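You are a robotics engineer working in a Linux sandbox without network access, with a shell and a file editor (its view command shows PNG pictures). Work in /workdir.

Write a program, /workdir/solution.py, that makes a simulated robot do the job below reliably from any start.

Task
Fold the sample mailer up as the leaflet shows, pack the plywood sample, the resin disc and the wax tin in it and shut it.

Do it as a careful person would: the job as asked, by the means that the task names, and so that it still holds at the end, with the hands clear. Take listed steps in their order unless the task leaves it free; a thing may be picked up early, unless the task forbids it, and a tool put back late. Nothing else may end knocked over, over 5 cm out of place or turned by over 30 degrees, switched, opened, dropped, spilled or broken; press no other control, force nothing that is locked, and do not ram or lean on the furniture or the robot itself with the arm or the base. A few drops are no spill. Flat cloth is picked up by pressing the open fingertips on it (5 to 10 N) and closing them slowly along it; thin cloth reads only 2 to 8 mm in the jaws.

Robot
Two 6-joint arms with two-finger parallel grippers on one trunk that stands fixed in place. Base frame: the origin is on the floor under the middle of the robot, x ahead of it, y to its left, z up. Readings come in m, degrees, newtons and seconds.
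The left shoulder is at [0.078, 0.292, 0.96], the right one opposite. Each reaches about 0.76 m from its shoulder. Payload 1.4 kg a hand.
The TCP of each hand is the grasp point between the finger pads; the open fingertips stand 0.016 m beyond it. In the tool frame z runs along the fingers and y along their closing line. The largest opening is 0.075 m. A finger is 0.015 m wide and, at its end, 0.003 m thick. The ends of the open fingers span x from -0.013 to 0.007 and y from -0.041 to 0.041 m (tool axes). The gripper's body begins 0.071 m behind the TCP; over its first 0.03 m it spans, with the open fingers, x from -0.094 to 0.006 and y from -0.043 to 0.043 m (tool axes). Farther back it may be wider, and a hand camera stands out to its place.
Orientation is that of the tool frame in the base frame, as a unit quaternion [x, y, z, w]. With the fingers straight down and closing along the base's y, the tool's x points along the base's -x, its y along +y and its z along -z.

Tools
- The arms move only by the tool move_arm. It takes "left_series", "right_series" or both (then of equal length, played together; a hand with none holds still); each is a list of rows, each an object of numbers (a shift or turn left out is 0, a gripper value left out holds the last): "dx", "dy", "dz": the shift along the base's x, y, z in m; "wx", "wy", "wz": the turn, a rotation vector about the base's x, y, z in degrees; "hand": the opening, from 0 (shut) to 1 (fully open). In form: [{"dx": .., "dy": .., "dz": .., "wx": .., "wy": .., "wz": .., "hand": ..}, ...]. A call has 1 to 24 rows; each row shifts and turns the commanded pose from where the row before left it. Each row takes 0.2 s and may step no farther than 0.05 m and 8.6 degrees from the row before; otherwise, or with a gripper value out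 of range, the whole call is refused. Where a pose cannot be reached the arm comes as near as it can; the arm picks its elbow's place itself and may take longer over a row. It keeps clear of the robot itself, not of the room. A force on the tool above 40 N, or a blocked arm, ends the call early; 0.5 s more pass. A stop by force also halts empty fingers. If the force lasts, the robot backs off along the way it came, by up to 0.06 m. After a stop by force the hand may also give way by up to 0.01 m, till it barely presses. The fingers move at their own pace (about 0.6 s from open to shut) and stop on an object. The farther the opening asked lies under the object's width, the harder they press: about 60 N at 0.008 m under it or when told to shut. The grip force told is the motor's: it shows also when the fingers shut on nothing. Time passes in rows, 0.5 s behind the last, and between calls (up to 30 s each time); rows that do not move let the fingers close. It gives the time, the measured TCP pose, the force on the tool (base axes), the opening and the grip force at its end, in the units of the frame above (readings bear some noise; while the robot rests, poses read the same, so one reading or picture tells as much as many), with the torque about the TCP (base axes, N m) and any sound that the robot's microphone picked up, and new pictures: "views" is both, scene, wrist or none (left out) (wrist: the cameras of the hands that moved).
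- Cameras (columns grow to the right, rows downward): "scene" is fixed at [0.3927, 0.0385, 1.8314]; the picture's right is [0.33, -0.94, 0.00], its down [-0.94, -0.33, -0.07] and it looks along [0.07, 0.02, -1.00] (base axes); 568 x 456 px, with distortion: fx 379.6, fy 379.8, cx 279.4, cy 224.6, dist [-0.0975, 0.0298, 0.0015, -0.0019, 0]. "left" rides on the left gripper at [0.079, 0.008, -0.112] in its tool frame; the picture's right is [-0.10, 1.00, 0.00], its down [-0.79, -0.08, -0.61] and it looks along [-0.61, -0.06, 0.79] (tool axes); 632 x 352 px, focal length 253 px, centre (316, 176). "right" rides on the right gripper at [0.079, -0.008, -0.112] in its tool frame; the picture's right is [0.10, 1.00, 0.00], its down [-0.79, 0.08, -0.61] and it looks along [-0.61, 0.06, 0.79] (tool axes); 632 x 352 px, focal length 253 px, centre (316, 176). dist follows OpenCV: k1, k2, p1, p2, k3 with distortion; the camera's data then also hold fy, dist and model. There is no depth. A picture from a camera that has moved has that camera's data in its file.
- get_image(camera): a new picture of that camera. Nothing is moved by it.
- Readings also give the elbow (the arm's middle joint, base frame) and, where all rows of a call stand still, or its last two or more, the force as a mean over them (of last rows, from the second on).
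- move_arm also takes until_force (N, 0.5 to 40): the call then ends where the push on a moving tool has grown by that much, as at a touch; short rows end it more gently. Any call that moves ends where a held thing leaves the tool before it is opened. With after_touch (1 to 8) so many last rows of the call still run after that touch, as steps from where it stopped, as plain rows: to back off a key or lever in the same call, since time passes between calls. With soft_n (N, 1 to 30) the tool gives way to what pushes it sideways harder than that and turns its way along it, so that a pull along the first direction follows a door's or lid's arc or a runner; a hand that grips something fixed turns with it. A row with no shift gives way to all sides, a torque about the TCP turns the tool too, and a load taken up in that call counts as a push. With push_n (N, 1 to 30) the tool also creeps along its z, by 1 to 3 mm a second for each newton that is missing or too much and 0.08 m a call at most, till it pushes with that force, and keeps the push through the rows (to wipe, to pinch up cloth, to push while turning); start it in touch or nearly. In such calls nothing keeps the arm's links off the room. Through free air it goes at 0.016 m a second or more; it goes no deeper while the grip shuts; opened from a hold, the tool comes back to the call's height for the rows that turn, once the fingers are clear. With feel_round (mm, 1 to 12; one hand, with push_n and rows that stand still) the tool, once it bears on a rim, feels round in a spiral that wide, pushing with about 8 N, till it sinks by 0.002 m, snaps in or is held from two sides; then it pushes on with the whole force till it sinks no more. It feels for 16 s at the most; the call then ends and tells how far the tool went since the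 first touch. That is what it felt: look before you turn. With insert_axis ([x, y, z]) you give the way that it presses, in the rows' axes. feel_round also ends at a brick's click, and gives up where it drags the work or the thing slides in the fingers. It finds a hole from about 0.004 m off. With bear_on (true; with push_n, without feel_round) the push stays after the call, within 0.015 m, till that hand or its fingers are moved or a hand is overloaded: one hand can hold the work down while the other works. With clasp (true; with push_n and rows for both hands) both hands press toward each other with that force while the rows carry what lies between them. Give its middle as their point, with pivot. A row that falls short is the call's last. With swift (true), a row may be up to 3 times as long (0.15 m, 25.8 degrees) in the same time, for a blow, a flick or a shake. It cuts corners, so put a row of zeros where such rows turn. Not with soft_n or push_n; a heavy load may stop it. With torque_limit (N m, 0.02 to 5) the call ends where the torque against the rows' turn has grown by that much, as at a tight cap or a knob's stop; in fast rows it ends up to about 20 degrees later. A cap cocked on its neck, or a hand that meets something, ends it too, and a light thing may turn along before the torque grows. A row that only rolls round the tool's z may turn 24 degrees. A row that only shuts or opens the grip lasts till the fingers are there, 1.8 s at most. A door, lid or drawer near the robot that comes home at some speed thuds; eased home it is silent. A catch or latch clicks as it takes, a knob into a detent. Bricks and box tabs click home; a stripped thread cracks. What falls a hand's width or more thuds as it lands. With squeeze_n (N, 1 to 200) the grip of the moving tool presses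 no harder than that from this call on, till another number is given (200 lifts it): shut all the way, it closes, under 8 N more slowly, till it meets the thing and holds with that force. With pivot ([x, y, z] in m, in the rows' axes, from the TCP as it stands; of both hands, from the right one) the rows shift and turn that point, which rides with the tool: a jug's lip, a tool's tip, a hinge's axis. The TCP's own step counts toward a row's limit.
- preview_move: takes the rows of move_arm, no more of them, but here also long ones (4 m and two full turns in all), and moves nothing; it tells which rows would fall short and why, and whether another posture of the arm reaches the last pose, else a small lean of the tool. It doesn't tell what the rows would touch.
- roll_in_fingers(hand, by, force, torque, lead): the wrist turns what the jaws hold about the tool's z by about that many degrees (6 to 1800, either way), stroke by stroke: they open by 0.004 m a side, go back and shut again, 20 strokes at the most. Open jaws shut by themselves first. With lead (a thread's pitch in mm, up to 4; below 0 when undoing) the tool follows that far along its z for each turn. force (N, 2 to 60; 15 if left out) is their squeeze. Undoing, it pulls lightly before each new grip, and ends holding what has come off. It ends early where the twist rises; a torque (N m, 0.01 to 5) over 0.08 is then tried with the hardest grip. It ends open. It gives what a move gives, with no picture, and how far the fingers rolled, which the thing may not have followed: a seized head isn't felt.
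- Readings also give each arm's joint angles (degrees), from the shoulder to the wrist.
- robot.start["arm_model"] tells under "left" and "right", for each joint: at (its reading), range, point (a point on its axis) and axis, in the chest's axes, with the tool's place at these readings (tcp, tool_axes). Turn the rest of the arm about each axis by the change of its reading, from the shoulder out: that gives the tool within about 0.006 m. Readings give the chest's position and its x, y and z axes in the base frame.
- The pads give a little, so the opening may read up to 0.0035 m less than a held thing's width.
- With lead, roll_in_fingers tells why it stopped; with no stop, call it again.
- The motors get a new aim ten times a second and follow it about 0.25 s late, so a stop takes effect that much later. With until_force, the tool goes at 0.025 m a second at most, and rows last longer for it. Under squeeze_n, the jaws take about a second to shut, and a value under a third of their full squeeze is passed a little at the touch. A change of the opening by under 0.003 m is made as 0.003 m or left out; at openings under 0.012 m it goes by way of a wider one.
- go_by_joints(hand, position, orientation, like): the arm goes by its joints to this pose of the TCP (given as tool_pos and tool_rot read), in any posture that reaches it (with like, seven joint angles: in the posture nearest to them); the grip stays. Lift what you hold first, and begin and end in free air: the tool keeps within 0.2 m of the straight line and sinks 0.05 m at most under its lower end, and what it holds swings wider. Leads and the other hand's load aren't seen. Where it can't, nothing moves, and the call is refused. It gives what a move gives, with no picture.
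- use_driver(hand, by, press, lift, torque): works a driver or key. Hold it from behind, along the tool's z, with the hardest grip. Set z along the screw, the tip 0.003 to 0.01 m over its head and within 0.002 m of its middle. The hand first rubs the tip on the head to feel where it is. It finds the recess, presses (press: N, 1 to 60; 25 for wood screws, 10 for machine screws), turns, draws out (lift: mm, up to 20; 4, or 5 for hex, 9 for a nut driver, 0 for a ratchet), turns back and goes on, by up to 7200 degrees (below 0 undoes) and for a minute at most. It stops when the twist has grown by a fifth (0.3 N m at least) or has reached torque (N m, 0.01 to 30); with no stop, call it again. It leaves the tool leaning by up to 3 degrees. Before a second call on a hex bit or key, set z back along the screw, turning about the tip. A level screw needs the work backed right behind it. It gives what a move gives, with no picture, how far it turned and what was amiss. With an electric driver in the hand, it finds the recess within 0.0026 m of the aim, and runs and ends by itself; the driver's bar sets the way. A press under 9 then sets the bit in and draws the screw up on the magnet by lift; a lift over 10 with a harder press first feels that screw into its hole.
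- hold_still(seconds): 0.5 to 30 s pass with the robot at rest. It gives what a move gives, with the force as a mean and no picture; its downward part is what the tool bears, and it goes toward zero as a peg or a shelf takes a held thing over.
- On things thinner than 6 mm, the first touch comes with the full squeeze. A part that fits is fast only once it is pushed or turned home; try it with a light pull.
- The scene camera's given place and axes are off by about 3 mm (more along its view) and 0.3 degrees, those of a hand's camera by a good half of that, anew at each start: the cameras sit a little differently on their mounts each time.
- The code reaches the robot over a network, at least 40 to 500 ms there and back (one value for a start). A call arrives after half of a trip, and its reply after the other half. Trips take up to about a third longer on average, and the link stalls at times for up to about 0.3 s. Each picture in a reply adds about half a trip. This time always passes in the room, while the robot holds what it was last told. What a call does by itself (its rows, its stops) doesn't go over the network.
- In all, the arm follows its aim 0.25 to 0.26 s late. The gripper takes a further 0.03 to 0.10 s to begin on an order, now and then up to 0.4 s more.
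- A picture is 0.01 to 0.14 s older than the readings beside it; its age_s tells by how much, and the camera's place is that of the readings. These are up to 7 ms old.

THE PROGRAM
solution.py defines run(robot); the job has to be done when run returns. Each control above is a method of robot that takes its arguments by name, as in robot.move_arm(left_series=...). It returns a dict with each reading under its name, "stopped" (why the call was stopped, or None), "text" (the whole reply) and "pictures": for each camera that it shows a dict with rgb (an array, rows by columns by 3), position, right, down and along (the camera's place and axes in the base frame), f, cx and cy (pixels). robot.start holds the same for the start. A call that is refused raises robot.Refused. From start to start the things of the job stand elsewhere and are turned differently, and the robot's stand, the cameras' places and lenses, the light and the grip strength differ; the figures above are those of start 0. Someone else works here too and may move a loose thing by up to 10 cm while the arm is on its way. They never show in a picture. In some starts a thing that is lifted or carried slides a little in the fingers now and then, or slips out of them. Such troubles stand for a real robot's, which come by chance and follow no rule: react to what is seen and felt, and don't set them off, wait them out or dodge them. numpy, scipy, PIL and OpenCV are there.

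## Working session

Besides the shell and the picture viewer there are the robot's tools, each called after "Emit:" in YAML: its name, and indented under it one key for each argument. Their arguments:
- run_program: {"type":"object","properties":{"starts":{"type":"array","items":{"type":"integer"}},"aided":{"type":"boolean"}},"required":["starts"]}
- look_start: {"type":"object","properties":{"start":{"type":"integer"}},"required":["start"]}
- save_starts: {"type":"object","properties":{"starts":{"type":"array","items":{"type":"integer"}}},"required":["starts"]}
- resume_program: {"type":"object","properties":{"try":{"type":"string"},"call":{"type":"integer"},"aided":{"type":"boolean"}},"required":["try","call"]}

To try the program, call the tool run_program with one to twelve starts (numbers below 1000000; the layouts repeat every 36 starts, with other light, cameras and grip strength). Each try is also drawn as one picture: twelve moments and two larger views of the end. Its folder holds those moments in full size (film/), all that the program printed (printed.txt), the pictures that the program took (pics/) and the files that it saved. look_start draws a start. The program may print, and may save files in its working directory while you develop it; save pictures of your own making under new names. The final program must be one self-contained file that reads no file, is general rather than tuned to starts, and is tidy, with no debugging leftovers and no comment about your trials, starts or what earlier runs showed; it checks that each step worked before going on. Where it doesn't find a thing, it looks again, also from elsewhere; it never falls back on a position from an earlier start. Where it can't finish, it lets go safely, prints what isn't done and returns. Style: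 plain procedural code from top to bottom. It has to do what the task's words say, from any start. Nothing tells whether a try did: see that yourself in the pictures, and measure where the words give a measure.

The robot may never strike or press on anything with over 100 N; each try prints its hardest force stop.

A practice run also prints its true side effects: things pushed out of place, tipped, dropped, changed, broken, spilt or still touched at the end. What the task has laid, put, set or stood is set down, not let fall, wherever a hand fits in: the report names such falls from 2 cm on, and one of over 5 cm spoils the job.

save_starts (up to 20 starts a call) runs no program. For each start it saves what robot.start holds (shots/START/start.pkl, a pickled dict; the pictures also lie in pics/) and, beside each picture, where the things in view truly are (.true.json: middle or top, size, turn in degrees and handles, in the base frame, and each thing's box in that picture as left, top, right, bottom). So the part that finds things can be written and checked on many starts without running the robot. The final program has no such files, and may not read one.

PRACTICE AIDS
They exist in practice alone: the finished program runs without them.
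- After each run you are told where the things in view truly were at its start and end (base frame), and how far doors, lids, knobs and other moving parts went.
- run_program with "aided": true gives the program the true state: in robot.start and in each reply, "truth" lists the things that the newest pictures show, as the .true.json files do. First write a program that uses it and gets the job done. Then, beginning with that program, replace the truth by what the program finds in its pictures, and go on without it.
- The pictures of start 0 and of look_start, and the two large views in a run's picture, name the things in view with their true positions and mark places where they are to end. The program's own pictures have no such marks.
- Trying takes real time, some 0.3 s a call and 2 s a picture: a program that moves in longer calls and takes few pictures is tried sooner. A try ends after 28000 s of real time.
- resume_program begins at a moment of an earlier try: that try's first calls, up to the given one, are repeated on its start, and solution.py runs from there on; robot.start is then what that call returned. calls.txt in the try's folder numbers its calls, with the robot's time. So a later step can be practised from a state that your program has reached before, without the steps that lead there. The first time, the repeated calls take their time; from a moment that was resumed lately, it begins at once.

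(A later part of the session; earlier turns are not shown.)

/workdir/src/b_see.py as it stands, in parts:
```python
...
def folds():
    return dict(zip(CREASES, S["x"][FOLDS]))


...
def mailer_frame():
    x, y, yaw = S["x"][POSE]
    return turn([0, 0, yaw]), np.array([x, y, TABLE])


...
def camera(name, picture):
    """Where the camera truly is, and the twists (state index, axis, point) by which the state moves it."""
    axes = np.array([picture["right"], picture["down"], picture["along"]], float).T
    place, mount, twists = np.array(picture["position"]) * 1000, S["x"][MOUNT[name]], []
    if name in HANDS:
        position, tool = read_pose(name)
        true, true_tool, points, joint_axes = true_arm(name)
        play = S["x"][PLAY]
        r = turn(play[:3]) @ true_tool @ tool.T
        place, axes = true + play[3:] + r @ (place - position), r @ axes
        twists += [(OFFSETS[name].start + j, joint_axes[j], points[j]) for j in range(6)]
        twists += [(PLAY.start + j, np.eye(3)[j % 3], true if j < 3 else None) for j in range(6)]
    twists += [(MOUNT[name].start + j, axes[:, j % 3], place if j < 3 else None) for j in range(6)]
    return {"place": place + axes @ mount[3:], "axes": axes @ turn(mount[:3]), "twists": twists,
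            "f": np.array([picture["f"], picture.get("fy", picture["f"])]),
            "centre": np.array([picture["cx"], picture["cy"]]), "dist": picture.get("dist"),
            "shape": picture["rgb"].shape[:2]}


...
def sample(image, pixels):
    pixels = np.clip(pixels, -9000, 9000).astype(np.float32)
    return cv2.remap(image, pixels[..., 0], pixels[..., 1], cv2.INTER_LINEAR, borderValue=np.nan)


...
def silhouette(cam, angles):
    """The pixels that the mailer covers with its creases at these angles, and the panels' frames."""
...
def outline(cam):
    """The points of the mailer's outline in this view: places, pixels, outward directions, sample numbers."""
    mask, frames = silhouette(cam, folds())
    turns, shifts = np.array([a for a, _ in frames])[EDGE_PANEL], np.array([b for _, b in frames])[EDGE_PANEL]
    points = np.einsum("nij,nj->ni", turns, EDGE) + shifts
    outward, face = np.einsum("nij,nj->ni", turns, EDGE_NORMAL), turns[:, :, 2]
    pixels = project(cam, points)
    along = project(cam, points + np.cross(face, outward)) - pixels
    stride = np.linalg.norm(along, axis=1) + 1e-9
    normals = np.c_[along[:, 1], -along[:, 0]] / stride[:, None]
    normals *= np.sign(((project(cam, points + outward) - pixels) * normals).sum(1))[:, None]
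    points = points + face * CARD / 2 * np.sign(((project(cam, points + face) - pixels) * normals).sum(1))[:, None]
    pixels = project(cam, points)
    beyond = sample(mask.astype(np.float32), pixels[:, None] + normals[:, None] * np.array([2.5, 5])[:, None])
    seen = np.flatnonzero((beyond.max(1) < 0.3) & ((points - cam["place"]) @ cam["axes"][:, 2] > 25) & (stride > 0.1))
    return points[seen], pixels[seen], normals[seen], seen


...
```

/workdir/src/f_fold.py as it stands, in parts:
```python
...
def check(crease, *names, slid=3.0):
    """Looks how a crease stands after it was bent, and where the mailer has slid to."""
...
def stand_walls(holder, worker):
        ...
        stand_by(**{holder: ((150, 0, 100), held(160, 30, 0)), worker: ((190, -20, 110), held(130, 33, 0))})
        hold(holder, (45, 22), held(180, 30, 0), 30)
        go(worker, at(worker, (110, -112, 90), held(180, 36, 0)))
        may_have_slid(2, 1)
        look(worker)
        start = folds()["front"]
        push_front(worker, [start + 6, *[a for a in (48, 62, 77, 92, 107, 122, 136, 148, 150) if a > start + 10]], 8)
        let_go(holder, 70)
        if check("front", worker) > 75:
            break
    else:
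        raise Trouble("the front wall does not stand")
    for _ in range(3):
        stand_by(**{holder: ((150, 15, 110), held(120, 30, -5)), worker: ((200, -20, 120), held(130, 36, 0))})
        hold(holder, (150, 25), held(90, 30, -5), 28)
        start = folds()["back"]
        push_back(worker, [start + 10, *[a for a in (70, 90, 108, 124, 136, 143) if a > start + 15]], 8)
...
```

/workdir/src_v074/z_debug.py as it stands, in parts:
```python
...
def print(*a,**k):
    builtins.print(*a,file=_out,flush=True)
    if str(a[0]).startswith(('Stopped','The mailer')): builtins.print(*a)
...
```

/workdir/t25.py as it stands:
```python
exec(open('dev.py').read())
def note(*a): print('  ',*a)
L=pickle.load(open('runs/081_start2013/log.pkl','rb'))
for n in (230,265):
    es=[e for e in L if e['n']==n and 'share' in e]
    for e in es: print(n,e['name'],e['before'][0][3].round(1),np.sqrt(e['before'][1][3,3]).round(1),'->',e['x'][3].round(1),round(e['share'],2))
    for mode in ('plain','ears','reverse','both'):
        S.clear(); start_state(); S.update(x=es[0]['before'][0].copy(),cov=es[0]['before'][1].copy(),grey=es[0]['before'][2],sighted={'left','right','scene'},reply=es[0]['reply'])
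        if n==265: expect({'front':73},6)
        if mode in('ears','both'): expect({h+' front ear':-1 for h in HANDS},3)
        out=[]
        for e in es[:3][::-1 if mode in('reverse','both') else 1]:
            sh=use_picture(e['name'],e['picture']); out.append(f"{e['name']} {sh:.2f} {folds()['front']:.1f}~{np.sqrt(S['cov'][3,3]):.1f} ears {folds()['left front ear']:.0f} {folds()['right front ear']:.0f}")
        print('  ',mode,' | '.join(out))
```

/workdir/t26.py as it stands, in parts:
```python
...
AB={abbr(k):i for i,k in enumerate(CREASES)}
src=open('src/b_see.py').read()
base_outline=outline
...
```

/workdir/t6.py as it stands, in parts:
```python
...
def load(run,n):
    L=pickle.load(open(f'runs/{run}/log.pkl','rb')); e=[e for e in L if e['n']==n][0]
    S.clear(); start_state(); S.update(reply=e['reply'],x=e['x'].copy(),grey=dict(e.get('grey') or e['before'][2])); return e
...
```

```bash
cd /workdir && python3 - <<'E'
import pickle,numpy as np
rows=pickle.load(open('/tmp/r1.pkl','rb'))+pickle.load(open('/tmp/r2.pkl','rb'))
last=None
for d,n,tag,res in rows:
    e=[res[m][1].get('front',0) for m in res]
    if max(map(abs,e))>5 or min(res['plain'][0]+[1])<0.6:
        print(d,n,tag,np.round(e,0),[np.round(res[m][0],2).tolist() for m in ('plain','finewrist')])
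E
grep -A1 "check left front ear\| side" runs/073_start69/debug.txt | cut -c1-200 | head -12
```

```text
072_start48 310 check left front ear [9. 3. 9. 3.] [[1.03, 0.84], [0.88, 1.09]]
072_start48 895 above flap [0 0 0 0] [[1.08, 0.53, 0.97], [0.71, 0.99, 1.04]]
072_start54 310 check left front ear [11. 11. 11. 11.] [[0.88, 0.79], [0.81, 1.01]]
072_start54 338 check right back ear [13. 13. 13. 13.] [[1.0, 0.75], [0.73, 1.06]]
072_start54 352 check right front ear [12. 12. 12. 12.] [[1.08, 0.8], [0.8, 1.07]]
072_start54 370 side [11. 11. 11. 11.] [[0.9, 1.05], [0.9, 1.05]]
072_start54 393 side [12. 12. 12. 12.] [[0.97, 1.06], [0.97, 1.06]]
072_start54 403 side [12. 12. 12. 12.] [[1.01, 1.04], [1.01, 1.04]]
072_start54 725 above flap [0 0 0 0] [[1.12, 1.04, 0.0], [1.05, 0.0, 1.13]]
072_start57 367 check left front ear [5. 5. 2. 2.] [[0.88, 0.78], [0.81, 1.09]]
072_start57 493 side [-5. -3. -5. -3.] [[1.03, 1.02], [1.03, 1.01]]
081_start1010 468 check left front ear [10. 10. 10. 10.] [[1.07, 0.8], [0.81, 1.06]]
081_start1010 496 check right back ear [11. 11. 11. 11.] [[1.18, 0.77], [0.77, 1.21]]
081_start1010 510 check right front ear [11. 11. 11. 11.] [[1.11, 0.81], [0.8, 1.1]]
081_start1010 528 side [10. 10. 10. 10.] [[0.95, 1.07], [0.95, 1.07]]
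081_start1010 566 side [12. 12. 12. 12.] [[0.97, 1.11], [0.97, 1.1]]
081_start1010 576 side [11. 12. 11. 12.] [[0.97, 1.12], [0.97, 1.14]]
081_start2013 230 check front [-10.  -0.   0.   0.] [[0.99, 0.86], [0.97, 0.99]]
081_start2013 261 check front [-12.  -1.  -0.  -0.] [[0.99, 0.86], [0.88, 0.99]]
081_start2013 293 check front [-13.  -1.  -0.  -0.] [[1.0, 0.85], [0.86, 0.99]]
081_start2013 331 check front [-12.  -1.   0.   0.] [[1.0, 0.86], [0.86, 0.99]]
081_start2013 364 check front [-12.  -1.  -0.  -0.] [[1.01, 0.86], [0.88, 1.0]]
081_start2013 396 check front [-12.  -1.  -0.  -0.] [[1.0, 0.85], [0.87, 0.99]]
081_start2069 257 check front [-5. -5. -5. -5.] [[1.07, 0.78, 0.95], [0.88, 0.96, 1.06]]
081_start2069 396 check left front ear [ 9. 10.  9. 10.] [[0.97, 0.76], [0.82, 0.96]]
081_start2069 424 check right back ear [9. 9. 9. 9.] [[1.03, 0.79], [0.78, 1.01]]
081_start2069 438 check right front ear [8. 8. 8. 8.] [[1.04, 0.78], [0.79, 1.02]]
081_start2096 363 check left front ear [7. 7. 7. 7.] [[1.0, 0.77], [0.79, 0.99]]
073_start125 281 check front [-6. -6. -6. -6.] [[1.0, 0.74, 0.93], [0.82, 0.93, 0.99]]
073_start76 409 side [-5. -2. -5. -2.] [[0.95, 1.04], [0.95, 1.03]]
073_start81 142 check front [-5. -6. -6. -6.] [[1.0, 0.76, 0.96], [0.83, 0.92, 0.98]]
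073_start82 333 check left front ear [9. 9. 9. 9.] [[0.87, 0.78], [0.8, 1.05]]
073_start82 362 check right back ear [9. 9. 9. 9.] [[0.97, 0.8], [0.81, 1.0]]
073_start82 376 check right front ear [10. 10. 10. 10.] [[0.98, 0.82], [0.85, 1.0]]
073_start82 393 side [9. 7. 9. 7.] [[0.86, 1.01], [0.86, 1.02]]
073_start82 430 side [10. 10. 10. 10.] [[0.95, 1.04], [0.95, 1.0]]
073_start82 440 side [10. 10. 10. 10.] [[0.97, 0.98], [0.97, 0.99]]
073_start91 342 check left front ear [9. 9. 9. 9.] [[1.02, 0.88], [0.85, 1.02]]
073_start91 370 check right back ear [12. 12. 12. 12.] [[0.98, 0.76], [0.75, 0.98]]
073_start91 384 check right front ear [12. 12. 12. 12.] [[0.97, 0.78], [0.79, 0.98]]
073_start91 403 side [11. 11. 11. 11.] [[0.92, 1.01], [0.92, 1.02]]
073_start91 439 side [13. 13. 13. 13.] [[0.97, 1.03], [0.97, 1.03]]
073_start91 449 side [13. 13. 13. 13.] [[1.01, 1.01], [1.01, 1.01]]
073_start93 391 check left front ear [9. 9. 9. 9.] [[1.01, 0.82], [0.82, 1.04]]
073_start99 406 check left front ear [8. 9. 8. 9.] [[0.95, 0.92], [0.91, 0.94]]
#284 313s/542 check left front ear front=71.2 back=71.1 LFE=90.3 LBE=82.1 RFE=-0.6 RBE=-1.0 RT=1.2 M[388.  23. 741.] -91 t0
   est  [393.3  22.2 -91.1] front=72~1 back=70~0 lid=5~1 LFE=94~8 LBE=86~5 LW=16~0
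--
#342 373s/636 side front=70.1 back=66.8 lid=3.1 LFE=90.2 RFE=94.3 RBE=85.5 RW=0.3 RT=1.1 M[393.  22. 741.] -90 t0
   est  [399.2  20.6 -90.4] front=71~0 back=66~0 lid=4~0 LFE=91~4 LBE=82~1 LW=16~0 RFE=90~8 RBE=86~1
--
#378 410s/704 side front=70.1 back=66.9 lid=3.0 LFE=90.3 LT=85.3 LI=6.4 RFE=94.2 RBE=85.4 RT=1.1 M[395.  24. 741.] -90 t0
   est  [401.4  22.  -90.1] front=70~0 back=66~0 lid=4~0 LFE=91~4 LBE=82~1 LW=16~0 LO=4~1 LT=88~4 RFE=90~8 RBE=86~1
--
#388 424s/733 side front=70.1 back=66.9 lid=3.0 LO=36.7 LT=52.0 LI=3.4 RFE=94.2 RBE=85.4 RT=1.0 M[396.  25. 741.] -90 t0
   est  [403.   23.2 -90.3] front=70~0 back=66~0 lid=4~0 LFE=91~4 LBE=82~1 LW=16~0 LO=37~1 LT=60~5 LI=-6~5 RFE=90~8 RBE=86~1
--
```

```bash
cd /workdir && python3 - <<'E'
p='src/b_see.py'; s=open(p).read()
s=s.replace('''    mask, frames = silhouette(cam, folds())
    turns, shifts''','''    zoom = 3 if np.linalg.norm(cam["place"] - mailer_frame()[1]) > 650 else 1
    mask, frames = silhouette({**cam, **{key: zoom * cam[key] for key in ("f", "centre", "shape")}}, folds())
    turns, shifts''')
s=s.replace("beyond = sample(mask.astype(np.float32), pixels[:, None] + normals","beyond = sample(np.float32(mask), zoom * pixels[:, None] + normals")
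s=s.replace('''"shape": picture["rgb"].shape[:2]}''','''"shape": np.array(picture["rgb"].shape[:2])}''')
open(p,'w').write(s)
p='src/f_fold.py'; s=open(p).read()
s=s.replace('if check("front", worker) > 75:','if check("front", worker, holder) > 75:'); open(p,'w').write(s)
E
python3 t25.py 2>&1 | grep plain; grep -n '"shape"' src/*.py; cat t17.py | head -50
```

```text
   plain scene 0.99 79.3~2.7 ears 0 -0 | left 0.98 84.0~0.6 ears 0 -0
   plain scene 1.00 71.2~1.4 ears 0 -0 | left 0.68 77.2~0.6 ears 0 -0 | right 0.52 77.6~0.6 ears 0 -0
src/b_see.py:80:            "shape": np.array(picture["rgb"].shape[:2])}
src/b_see.py:118:    mask = np.zeros(cam["shape"], np.uint8)
src/b_see.py:180:    mask = np.zeros(cam["shape"], np.uint8)
src/b_see.py:190:    mask, frames = silhouette({**cam, **{key: zoom * cam[key] for key in ("f", "centre", "shape")}}, folds())
# t17.py RUN... : replays all pictures whose share was low
exec(open('/workdir/dev.py').read())
start_state()
_r=refine
def refine(*a):
    global V
    o=_r(*a); V=o[1:]; return o
for run in sys.argv[1:]:
    seen=set(); out=''
    for l in pickle.load(open(f'/workdir/runs/{run}/log.pkl','rb')):
        if 'share' not in l or (l['n'],l['name']) in seen: continue
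        seen.add((l['n'],l['name']))
        if (l['share'] or 0)>=0.8: continue
        S.update(x=l['before'][0].copy(),cov=l['before'][1].copy(),grey=l['before'][2],reply=l['reply'],sighted=set(HANDS))
        s=use_picture(l['name'],l['picture']); out+=f" [{l['n']} {l['name'][0]} {s and round(s,2)} v{V[1].mean():.2f} n{V[0]}]"
    print(run,out,flush=True)
```

```bash
cd /workdir && ls && wc -l src/*.py && cat build.sh && cat exp.py
```

```text
__pycache__
build.sh
chk.py
d1.py
d10.py
d11.py
d12.py
d13.py
d14.py
d15.py
d16.py
d17.py
d2.py
d20.py
d21.py
d22.py
d23.py
d24.py
d25.py
d26.py
d27.py
d28.py
d29.py
d3.py
d4.py
d5.py
d6.py
d7.py
d8.py
d9.py
dev.py
exp.py
exp2.py
exp_blind.py
exp_close.py
f.sh
final.py
fit0.py
fit1.py
geo.py
inbox.py
k1.py
k2.py
k3.py
k4.py
k5.py
k6.py
k7.py
k8.py
k9.py
lib0.py
mock.py
mont.py
opt.py
pics
runs
shots
slide_draft.py
solution.py
src
src_v060
src_v065
src_v067
src_v069
src_v070
src_v072
src_v073
src_v074
start0
t1.py
t10.py
t11.py
t12.py
t13.py
t14.py
t15.py
t16.py
t17.py
t18.py
t19.py
t2.py
t20.py
t21.py
t22.py
t23.py
t24.py
t25.py
t26.py
t27.py
t3.py
t4.py
t5.py
t6.py
t7.py
t8.py
t9.py
top.py
util.py
v
   167 src/a_model.py
   399 src/b_see.py
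   198 src/c_move.py
   164 src/d_find.py
   356 src/e_arrange.py
   489 src/f_fold.py
   109 src/g_pack.py
   159 src/h_shut.py
    77 src/y_main.py
   106 src/z_debug.py
  2224 total
#!/bin/bash
# build.sh exp.py : development build
cd /workdir; cat src/[a-y]_*.py src/z_debug.py $1 > solution.py; python3 -m py_compile solution.py && date


def experiment(robot):
    _run(robot)
```

```bash
cd /workdir && diff -r src_v074 src | head -400
```

```text
diff -r src_v074/b_see.py src/b_see.py
80c80
<             "shape": picture["rgb"].shape[:2]}
---
>             "shape": np.array(picture["rgb"].shape[:2])}
126c126,128
<             rods = [(points[1], points[2], 55), (points[2], points[3], 55), (points[3], points[4], 70),
---
>             knee = points[2] + 0.3 * turn(-39 * axes[2]) @ (points[3] - points[2])
>             rods = [(points[0] - [0, 0, 60], points[1], 48), (points[1], points[2], 50), (points[2], knee, 55),
>                     (knee, points[3], 45), (points[3], points[4], 70),
135c137
<         paint(mask, cam, np.array([[x, y, z] for x in (-130, 168) for y in (-400, 400) for z in (850, 920)], float))
---
>         paint(mask, cam, np.array([[x, y, z] for x in (-75, 172) for y in (-435, 435) for z in (788, 852)], float))
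187c189,190
<     mask, frames = silhouette(cam, folds())
---
>     zoom = 3 if np.linalg.norm(cam["place"] - mailer_frame()[1]) > 650 else 1
>     mask, frames = silhouette({**cam, **{key: zoom * cam[key] for key in ("f", "centre", "shape")}}, folds())
198c201
<     beyond = sample(mask.astype(np.float32), pixels[:, None] + normals[:, None] * np.array([2.5, 5])[:, None])
---
>     beyond = sample(np.float32(mask), zoom * pixels[:, None] + normals[:, None] * np.array([2.5, 5])[:, None])
326c329
<     return {"x": S["x"].copy(), "cov": S["cov"].copy()}
---
>     return {key: S[key].copy() for key in ("x", "cov", "sighted")}
330c333
<     S.update(x=state["x"].copy(), cov=state["cov"].copy())
---
>     S.update({key: value.copy() for key, value in state.items()})
385c388
<         if find_mailer(view_of("scene", pictures["scene"])) > 0.3:
---
>         if find_mailer([view_of("scene", pictures["scene"])]) > 0.3:
391a395,399
> 
> 
> def agreed(shares):
>     """Whether the first picture, or else most of them, show the mailer as it is believed to be."""
>     return shares[0] > 0.55 or np.median(shares) > 0.8
diff -r src_v074/c_move.py src/c_move.py
3a4,9
> def aim_as_read(hands):
>     """Notes that these hands' next rows count from where they now stand."""
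>     for hand in hands:
>         S["sent"][hand] = (*read_pose(hand), S["sent"][hand][2])
> 
> 
6a13,14
>     if reply["stopped"]:
>         aim_as_read(HANDS)
51,55c59,63
<         if reply["stopped"] or "out of reach" in reply["text"]:
<             if not reply["stopped"]:
<                 wait(0.6)
<             for hand in HANDS if reply["stopped"] else paths:
<                 S["sent"][hand] = (*read_pose(hand), S["sent"][hand][2])
---
>         if reply["stopped"]:
>             return False
>         if "out of reach" in reply["text"]:
>             wait(0.6)
>             aim_as_read(paths)
diff -r src_v074/d_find.py src/d_find.py
30,35c30,34
< def find_mailer(view):
<     """Searches the whole table for the mailer's outline and sets its pose; returns how well it fits, up to 1."""
<     logs = from_above(view, XS, YS)
<     evidence = np.nan_to_num(2 * card_map(view, logs) - 1)
<     evidence[(XS < S.get("edge", 0))[:, None] | np.zeros(len(YS), bool)] = 0
<     evidence, best = np.pad(evidence, 70), (-1.0,)
---
> def find_mailer(views):
>     """Searches the whole table for the mailer's outline and sets its pose; returns the fit, up to 1 for each view."""
>     maps = [np.pad(np.nan_to_num(2 * card_map(view, from_above(view, XS, YS)) - 1) * (XS >= S["edge"])[:, None], 70)
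>             for view in views]
>     best = (-1.0,)
37,39c36,40
<         inside = filled((141, 141), [polygon / CELL + 70 for polygon in shadow_of_mailer(view["cam"], yaw)])
<         ring = cv2.dilate(inside, np.ones((11, 11))) - inside
<         score = cv2.matchTemplate(evidence, np.float32(inside / inside.sum() - ring / ring.sum()), cv2.TM_CCORR) / 2
---
>         score = 0
>         for view, evidence in zip(views, maps):
>             inside = filled((141, 141), [polygon / CELL + 70 for polygon in shadow_of_mailer(view["cam"], yaw)])
>             ring = cv2.dilate(inside, np.ones((11, 11))) - inside
>             score += cv2.matchTemplate(evidence, np.float32(inside / inside.sum() - ring / ring.sum()), cv2.TM_CCORR)
41c42
<         best = max(best, (score[i, j], XS[i], YS[j], yaw))
---
>         best = max(best, (score[i, j] / 2, XS[i], YS[j], yaw))
43c44
<         reset(index, best[1 + index], spread)
---
>         reset(index, best[1 + index], spread * len(views))
59,70c60,74
< def find_leaflet(view):
<     """A mask of the table where the leaflet stands."""
<     logs = from_above(view, XS, YS)
<     red, far = hues(view, logs)[0], (XS > 500)[:, None]
<     level = np.median(logs[..., 1][(abs(red) < 0.11) & (abs(XS - 480) < 90)[:, None] & (abs(YS) < 400)])
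<     white = cv2.morphologyEx(np.uint8(far & (logs[..., 1] > level + 0.3) & (red < 0.25)), cv2.MORPH_OPEN,
<                              np.ones((3, 3)))
<     count, labels, stats, _ = cv2.connectedComponentsWithStats(cv2.dilate(white, np.ones((5, 5))))
<     if count < 2 or stats[1:, 4].max() < 600:
<         return np.zeros(white.shape, np.uint8)
<     cells = np.argwhere((labels == 1 + stats[1:, 4].argmax()) & (white > 0))
<     return filled(white.shape, [cv2.convexHull(cells.astype(np.int32))[:, 0].astype(float)])
---
> def find_leaflet(views):
>     """A mask of the table where the leaflet stands: the cells that it covers in most views that show them."""
>     votes = np.zeros((len(XS), len(YS)))
>     for view in views:
>         logs = from_above(view, XS, YS)
>         red, far = hues(view, logs)[0], (XS > 500)[:, None]
>         level = np.median(logs[..., 1][(abs(red) < 0.11) & (abs(XS - 480) < 90)[:, None] & (abs(YS) < 400)])
>         white = np.uint8(far & (logs[..., 1] > level + 0.3) & (red < 0.25))
>         white = cv2.morphologyEx(white, cv2.MORPH_OPEN, np.ones((3, 3)))
>         count, labels, stats, _ = cv2.connectedComponentsWithStats(cv2.dilate(white, np.ones((5, 5))))
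>         if count > 1 and stats[1:, 4].max() > 600:
>             cells = np.argwhere((labels == 1 + stats[1:, 4].argmax()) & (white > 0))
>             board = filled(white.shape, [cv2.convexHull(cells.astype(np.int32))[:, 0].astype(float)])
>             votes += np.where(board, 1, -0.9 * np.isfinite(red))
>     return np.uint8(votes > 0)
diff -r src_v074/e_arrange.py src/e_arrange.py
48,49c48,49
<         if find_mailer(views[0]) > 0.3 and look("scene")[0] > 0.6:
<             return views
---
>         if find_mailer(views) > 0.3 and agreed(look("scene", *HANDS)):
>             return
69,70c69
<     views = search_mailer()
<     S["leaflet"] = find_leaflet(views[0])
---
>     search_mailer()
80c79,81
<     S["edge"] = find_table_edge(next(sweep_views()))
---
>     move(250, **{hand: [pose_at((380, 260 * SIDE[hand]), 200, held(-15 * SIDE[hand], 28, 180), 75)] for hand in HANDS})
>     ahead, views = [shoot(hand) for hand in HANDS], next(sweep_views())
>     S.update(edge=find_table_edge(views), leaflet=find_leaflet([views[0], *ahead]))
267c268
<     runs = np.gradient(track) / abs(np.gradient(track))
---
>     runs = np.diff(track[1:]) / abs(np.diff(track[1:]))
280c281
< def strokes(goal, shortest):
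---
> def strokes(goal, stalls):
283,284c284,285
<     Each push on the rim is rated together with the best one after it. Where none helps, the fingertip drags the
<     blank by its top, which then follows about half of the way."""
---
>     Each push on the rim is rated together with the best one after it; places where a push has just stalled are
>     shunned. Where none helps, the fingertip drags the blank by its top, which then follows about half of the way."""
288a290
>     first[(abs(middle + facing * PUSH_AT - np.array(stalls)[:, None]) < 22).any(0)] = np.inf
293c295
<         if after < max(60, remoteness(middle, facing, goal) - 30) and PUSH_LENGTH[k] > shortest:
---
>         if after < max(60, remoteness(middle, facing, goal) - 30) and PUSH_LENGTH[k] > min(20 * len(stalls), 40):
295c297
<             yield np.r_[fingers[0, k] + 12 * facing * PUSH_OUT[k], fingers[1:, k]], 7, middles[-1, k], facings[-1, k]
---
>             yield np.r_[fingers[0, k] + 12 * facing * PUSH_OUT[k], fingers[:, k]], 7, middles[-1, k], facings[-1, k]
330c332
<     goal, shortest = blank_goal(), 0
---
>     goal, stalls = blank_goal(), []
336c338
<         for track, force, middle, facing in strokes(complex(*goal[:2]) - 1j * MIDDLE, shortest):
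---
>         for track, force, middle, facing in strokes(complex(*goal[:2]) - 1j * MIDDLE, stalls):
347c349,351
<         if not look("scene")[0]:
---
>         if look("scene")[0]:
>             look(hand)
>         else:
349d352
<         look(hand)
351c354
<         shortest = shortest + 20 if stalled else 0
---
>         stalls = [*stalls, track[1]] if stalled else []
diff -r src_v074/f_fold.py src/f_fold.py
21c21
<         if look("scene", *HANDS)[0] < 0.55:
---
>         if not agreed(look("scene", *HANDS)):
377c377
<         if check("front", worker) > 75:
---
>         if check("front", worker, holder) > 75:
diff -r src_v074/h_shut.py src/h_shut.py
155c155
<         if shares[0] < 0.5:
---
>         if not agreed(shares):
diff -r src_v074/y_main.py src/y_main.py
7c7
<     S.update(robot=robot, reply=robot.start, items={}, packed={}, locked=[], carried=None, clicks=0)
---
>     S.update(robot=robot, reply=robot.start, items={}, packed={}, locked=[], carried=None, clicks=0, edge=170.0)
30d29
<     S["sent"] = {hand: (*read_pose(hand), S["sent"][hand][2]) for hand in HANDS}
```

```bash
cd /workdir && ./build.sh exp.py && timeout 200 python3 mock.py 400 0 0 2>&1 | tail -15
```

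```text
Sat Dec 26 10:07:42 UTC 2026
stage 2
stage 3
stage 4
stage 5
stage 6
   pack>pick:1065 {'r chest body': 28, 'l chest cam': 24}
   pack>pick:1078 {'r chest body': 29}
   pack>pick:1079 {'r chest wrist': 28}
   pack>pick:1080 {'r chest wrist': 28}
   pack>pick:1082 {'r chest body': 30}
   put_in>carry:1103 {'r chest body': 30, 'r chest cam': 27}
stage 7
stage 8
stage 9
mock ok, sim time 670
```

```bash
cd /workdir && cat src/y_main.py src/c_move.py
```

```text
# ---------------------------------------------------------------- the job

def begin(robot):
    start_state()
    S.update(robot=robot, reply=robot.start, items={}, packed={}, locked=[], carried=None, clicks=0, edge=170.0)
    S["sent"] = {hand: (*read_pose(hand), 75.0) for hand in HANDS}


def arrange():
    survey()
    note('edge', S['edge']); say('surveyed'); est(); things()
    for item in sorted(SIZE, key=lambda item: S["items"][item][0]):
        if abs(S["items"][item][1]) < 350:
            park(item)
    slide_blank()
    say('placed'); est(); things()


def pack_all():
    for item in SIZE:
        if item not in S["packed"]:
            pack(item)


def withdraw():
    """Lets go of whatever the hands hold, and takes them out of the way."""
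    wait(0.5)
    item = S["carried"]
    if item and holds(item):
        hand, place = HAND_FOR[item], S["items"][item]
        heading, lean = grasp_for(item, place, (PACKING_LEAN[item], 15, 0)) or (0, 0)
        tool = held(heading, lean, heading + 180)
        travel(hand, pose_at(place, 40, tool), 90)
        set_down(item, place, tool)
    for hand in HANDS:
        go(hand, (*aimed(hand)[:2], max(30, aimed(hand)[2])), squeeze_n=200)
        travel(hand, aside(hand), 130)


STAGES = [("laying out the blank", arrange),
          ("creasing the front and back walls", lambda: lift_walls("right", "left")),
          ("standing them up", lambda: stand_walls("right", "left")),
          ("folding in the left ears", lambda: fold_ears("left")),
          ("folding in the right ears", lambda: fold_ears("right")),
          ("locking the side walls", lock_sides),
          ("packing the samples", pack_all),
          ("folding the wings and the flap", fold_wings_and_flap),
          ("shutting the lid", shut_box)]


def attempt(step):
    """Runs a step; returns what went wrong, or None."""
    try:
        step()
    except (Trouble, S["robot"].Refused, ValueError, cv2.error) as error:
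        note('TROUBLE', error)
        return str(error) or "a step has failed"
    return None


def run(robot):
    begin(robot)
    for k, (_, stage) in enumerate(STAGES):
        note('== stage', k)
        trouble = attempt(stage)
        if trouble:
            attempt(withdraw)
            trouble = attempt(stage)
        if trouble:
            attempt(withdraw)
            print(f"Stopped because {trouble}. Not done: {'; '.join(name for name, _ in STAGES[k:])}.")
            return
        checkpoint()
    attempt(withdraw)
    print("The mailer is folded, packed and shut.")
# ---------------------------------------------------------------- moving
# A pose is (TCP position, tool axes, opening), truly, in the base frame.

def aim_as_read(hands):
    """Notes that these hands' next rows count from where they now stand."""
    for hand in hands:
        S["sent"][hand] = (*read_pose(hand), S["sent"][hand][2])


def take(reply):
    S["reply"] = reply
    S["clicks"] += reply["text"].count("click")
    if reply["stopped"]:
        aim_as_read(HANDS)
    return reply


def command_for(hand, position, tool):
    """The pose to ask for so that the hand truly gets to this one, or as near as its joints allow."""
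    outward = (position - [60, 300 * SIDE[hand], 0]) * [1, 1, 0]
    for back in range(0, 90, 2):
        q = inverse(hand, position - back * outward / np.linalg.norm(outward), tool) - S["x"][OFFSETS[hand]]
        if q[2] > RANGE[2, 0] + 8:
            break
    return forward(hand, np.clip(q, RANGE[:, 0] + 3, RANGE[:, 1] - 3))[:2]


def aimed(hand):
    """The true pose that the hand was last sent to."""
    position, tool, opening = S["sent"][hand]
    return (*forward(hand, inverse(hand, position, tool) + S["x"][OFFSETS[hand]])[:2], opening)


def margin(hand, pose):
    """Degrees left to the nearest joint limit at this pose."""
    q = inverse(hand, pose[0], pose[1]) - S["x"][OFFSETS[hand]]
    return min((q - RANGE[:, 0]).min(), (RANGE[:, 1] - q).min())


def move(speed=150.0, **paths):
    """Takes one hand or both through their lists of poses, in step."""
    options = {key: paths.pop(key) for key in list(paths) if key not in HANDS}
    rows = {hand: [] for hand in paths}
    for k in range(max(len(path) for path in paths.values())):
        legs, count = {}, 1.0
        for hand, path in paths.items():
            position, tool, opening = path[min(k, len(path) - 1)]
            position, tool = command_for(hand, position, tool)
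            shift, spin = position - S["sent"][hand][0], turn_between(S["sent"][hand][1], tool)
            count = max(count, np.linalg.norm(shift) / (0.2 * speed), np.linalg.norm(spin) / 8.4)
            legs[hand], S["sent"][hand] = (shift, spin, opening), (position, tool, opening)
        count = int(np.ceil(count - 1e-6))
        for hand, (shift, spin, opening) in legs.items():
            values = [*(shift / count / 1000), *(spin / count), min(1.0, opening / 75)]
            rows[hand] += [dict(zip(("dx", "dy", "dz", "wx", "wy", "wz", "hand"), map(float, values)))] * count
    for first in range(0, max(len(series) for series in rows.values()), 24):
        reply = take(S["robot"].move_arm(**{hand + "_series": series[first:first + 24]
                                            for hand, series in rows.items()}, **options))
        if reply["stopped"]:
            return False
        if "out of reach" in reply["text"]:
            wait(0.6)
            aim_as_read(paths)
            return False
    return True


def shifted(pose, shift):
    return pose[0] + shift, pose[1], pose[2]


def press(hand, force, stiffness=6.0, reach=26.0):
    """Lowers a hand in small steps till it bears on something with this force; False if it meets nothing firm."""
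    top, depth = aimed(hand), 0.0
    while depth < reach:
        missing = force - lift_force(hand)
        if missing < -4 or missing < 2 and true_arm(hand)[0][2] > top[0][2] - depth + 0.8:
            return True
        depth += np.clip(missing / stiffness, 1.0, 3.5)
        if not go(hand, shifted(top, [0, 0, -depth]), speed=40):
            break
    return False


def held(heading, lean=0.0, toward=0.0):
    """Tool axes: the camera looks along heading, and the hand leans from upright towards a direction."""
    return turn([-lean * sin(toward), lean * cos(toward), 0]) @ turn([0, 0, heading]) @ DOWN


def at(hand, tip, tool, opening=0.0, finger=0):
    """A pose given in the mailer's frame as for the right hand, mirrored for the left.

    tip is the place of the middle between the fingertips, or, with finger, of the pad's end on that side."""
    position = np.array(tip, float) - tool @ (TIP + [0, finger * opening / 2, 0])
    if hand == "left":
        position, tool = position * [-1, 1, 1], np.diag([-1.0, 1, 1]) @ tool @ np.diag([1.0, -1, 1])
    r, origin = mailer_frame()
    return origin + r @ position, r @ tool, opening


def local(hand, pose, finger=0):
    """Where the fingertip is in this pose, in the terms of at()."""
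    r, origin = mailer_frame()
    side = -SIDE[hand]
    return r.T @ (pose[0] + pose[1] @ (TIP + [0, side * finger * pose[2] / 2, 0]) - origin) * [side, 1, 1]


def tip_of(hand, finger=0):
    return local(hand, (*true_arm(hand)[:2], S["reply"][hand + "_opening"] * 1000), finger)


def wrist_balls(hand, pose):
    """The hand and its wrist as balls: centre and radius."""
    position, tool, _ = pose
    _, _, points, axes = forward(hand, inverse(hand, position, tool))
    gripper = np.array([[-3, 0, 0, 14], [-14, 0, -40, 26], [-20, 22, -86, 30], [-20, -22, -86, 30], [-68, 22, -86, 30],
                        [-68, -22, -86, 30], [-44, 0, -130, 40], [30, 0, -125, 18], [78, 0, -120, 22]], float)
    motors = [[*points[4], 45], [*(points[3] + points[4]) / 2, 45], [*(points[4] + 60 * SIDE[hand] * axes[4]), 36]]
    return np.vstack([np.c_[position + gripper[:, :3] @ tool.T, gripper[:, 3]], motors])


def reachable(hand, pose):
    """Whether the arm gets to this pose with its joints off their limits and its wrist off the chest."""
    if margin(hand, pose) < 5:
        return False
    wrist = wrist_balls(hand, pose)
    beyond = np.maximum(0, np.c_[wrist[:, 0] - 168, abs(wrist[:, 1]) - 400, abs(wrist[:, 2] - 885) - 35])
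    return (np.linalg.norm(beyond, axis=1) - wrist[:, 3]).min() > 20


def go(hand, *poses, speed=150.0, **options):
    return move(speed, **{hand: list(poses)}, **options)


def finger_skin(opening):
    """Points on the surface of both fingers, in the tool frame."""
    z = np.arange(14, -60, -1.5)
    back, thick = (np.interp(-z, (-14, 12, 60), values) for values in ((-5, -25.6, -60), (2.3, 6.4, 24)))
    return np.vstack([np.c_[back + (7 - back) * a, s * (opening / 2 + thick * b), z]
                      for a in (0, 0.33, 0.67, 1) for b in (0, 1) for s in (1, -1)])


def against(hand, panel, spot, angles, tool, gap=0.0, opening=0.0, finger=0, level=False):
    """The pose in which a finger just touches a panel's outer face, its tip opposite a spot of the flat blank.

    As in at(), all is given as for the right hand. With level, the finger is not put lower than the spot."""
    r, shift = panel_frames(angles)[panel]
    away = -r[:, 2]
    if level and away[2] < 0:
        away = away * [1, 1, 0] / np.hypot(*away[:2])
    skin, ray = finger_skin(opening), r.T @ away
    skin = [*spot, 0] + (skin[finger * skin[:, 1] >= 0] - TIP - [0, finger * opening / 2, 0]) @ (r.T @ tool).T
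    backs = -skin[:, 2] / ray[2]
    corners = cv2.convexHull(PANELS[panel][3][:, :2].astype(np.float32))[:, 0]
    runs, offsets = np.roll(corners, -1, 0) - corners, (skin + backs[:, None] * ray)[:, None, :2] - corners
    inside = (runs[:, 0] * offsets[..., 1] - runs[:, 1] * offsets[..., 0] >= 0).all(1)
    return at(hand, r @ [*spot, 0] + shift + away * (backs[inside].max(initial=0) + gap), tool, opening, finger)


def hold(hand, spot, tool, force=22):
    """Presses the card down at a spot, and keeps pressing while the other hand works."""
    for _ in range(3):
        place = at(hand, (*spot, 6), tool)[0]
        go(hand, at(hand, (*spot, 70), tool))
        may_have_slid(1, 0.5)
        look(hand)
        if np.linalg.norm(at(hand, (*spot, 6), tool)[0] - place) < 10:
            break
        let_go(hand, 40)
    go(hand, at(hand, (*spot, 6), tool))
    if not (press(hand, force) or press(hand, force, 10)):
        raise Trouble(f"the {hand} hand cannot hold the mailer down")


def wait(seconds):
    take(S["robot"].hold_still(seconds=seconds))


def lift_force(hand):
    return S["reply"][hand + "_force"][2]


def let_go(hand, rise=50.0):
    go(hand, shifted(aimed(hand), [0, 0, rise]))


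def follow(hand, poses, lead=(0, 0, 0), speed=120):
    """Takes a hand through these poses against a load: each aim leads its pose by what the hand trailed before.

    Returns False, at once, where the hand is blocked."""
    lead = np.array(lead, float)
    for pose in poses:
        arrived = go(hand, shifted(pose, lead), speed=speed) or "left the tool" in S["reply"]["text"]
        miss = pose[0] - true_arm(hand)[0]
        if not arrived or miss[2] < -7:
            return False
        lead = np.clip(lead + 0.8 * miss, [-28, -28, -7], [28, 28, 10])
    return True
```

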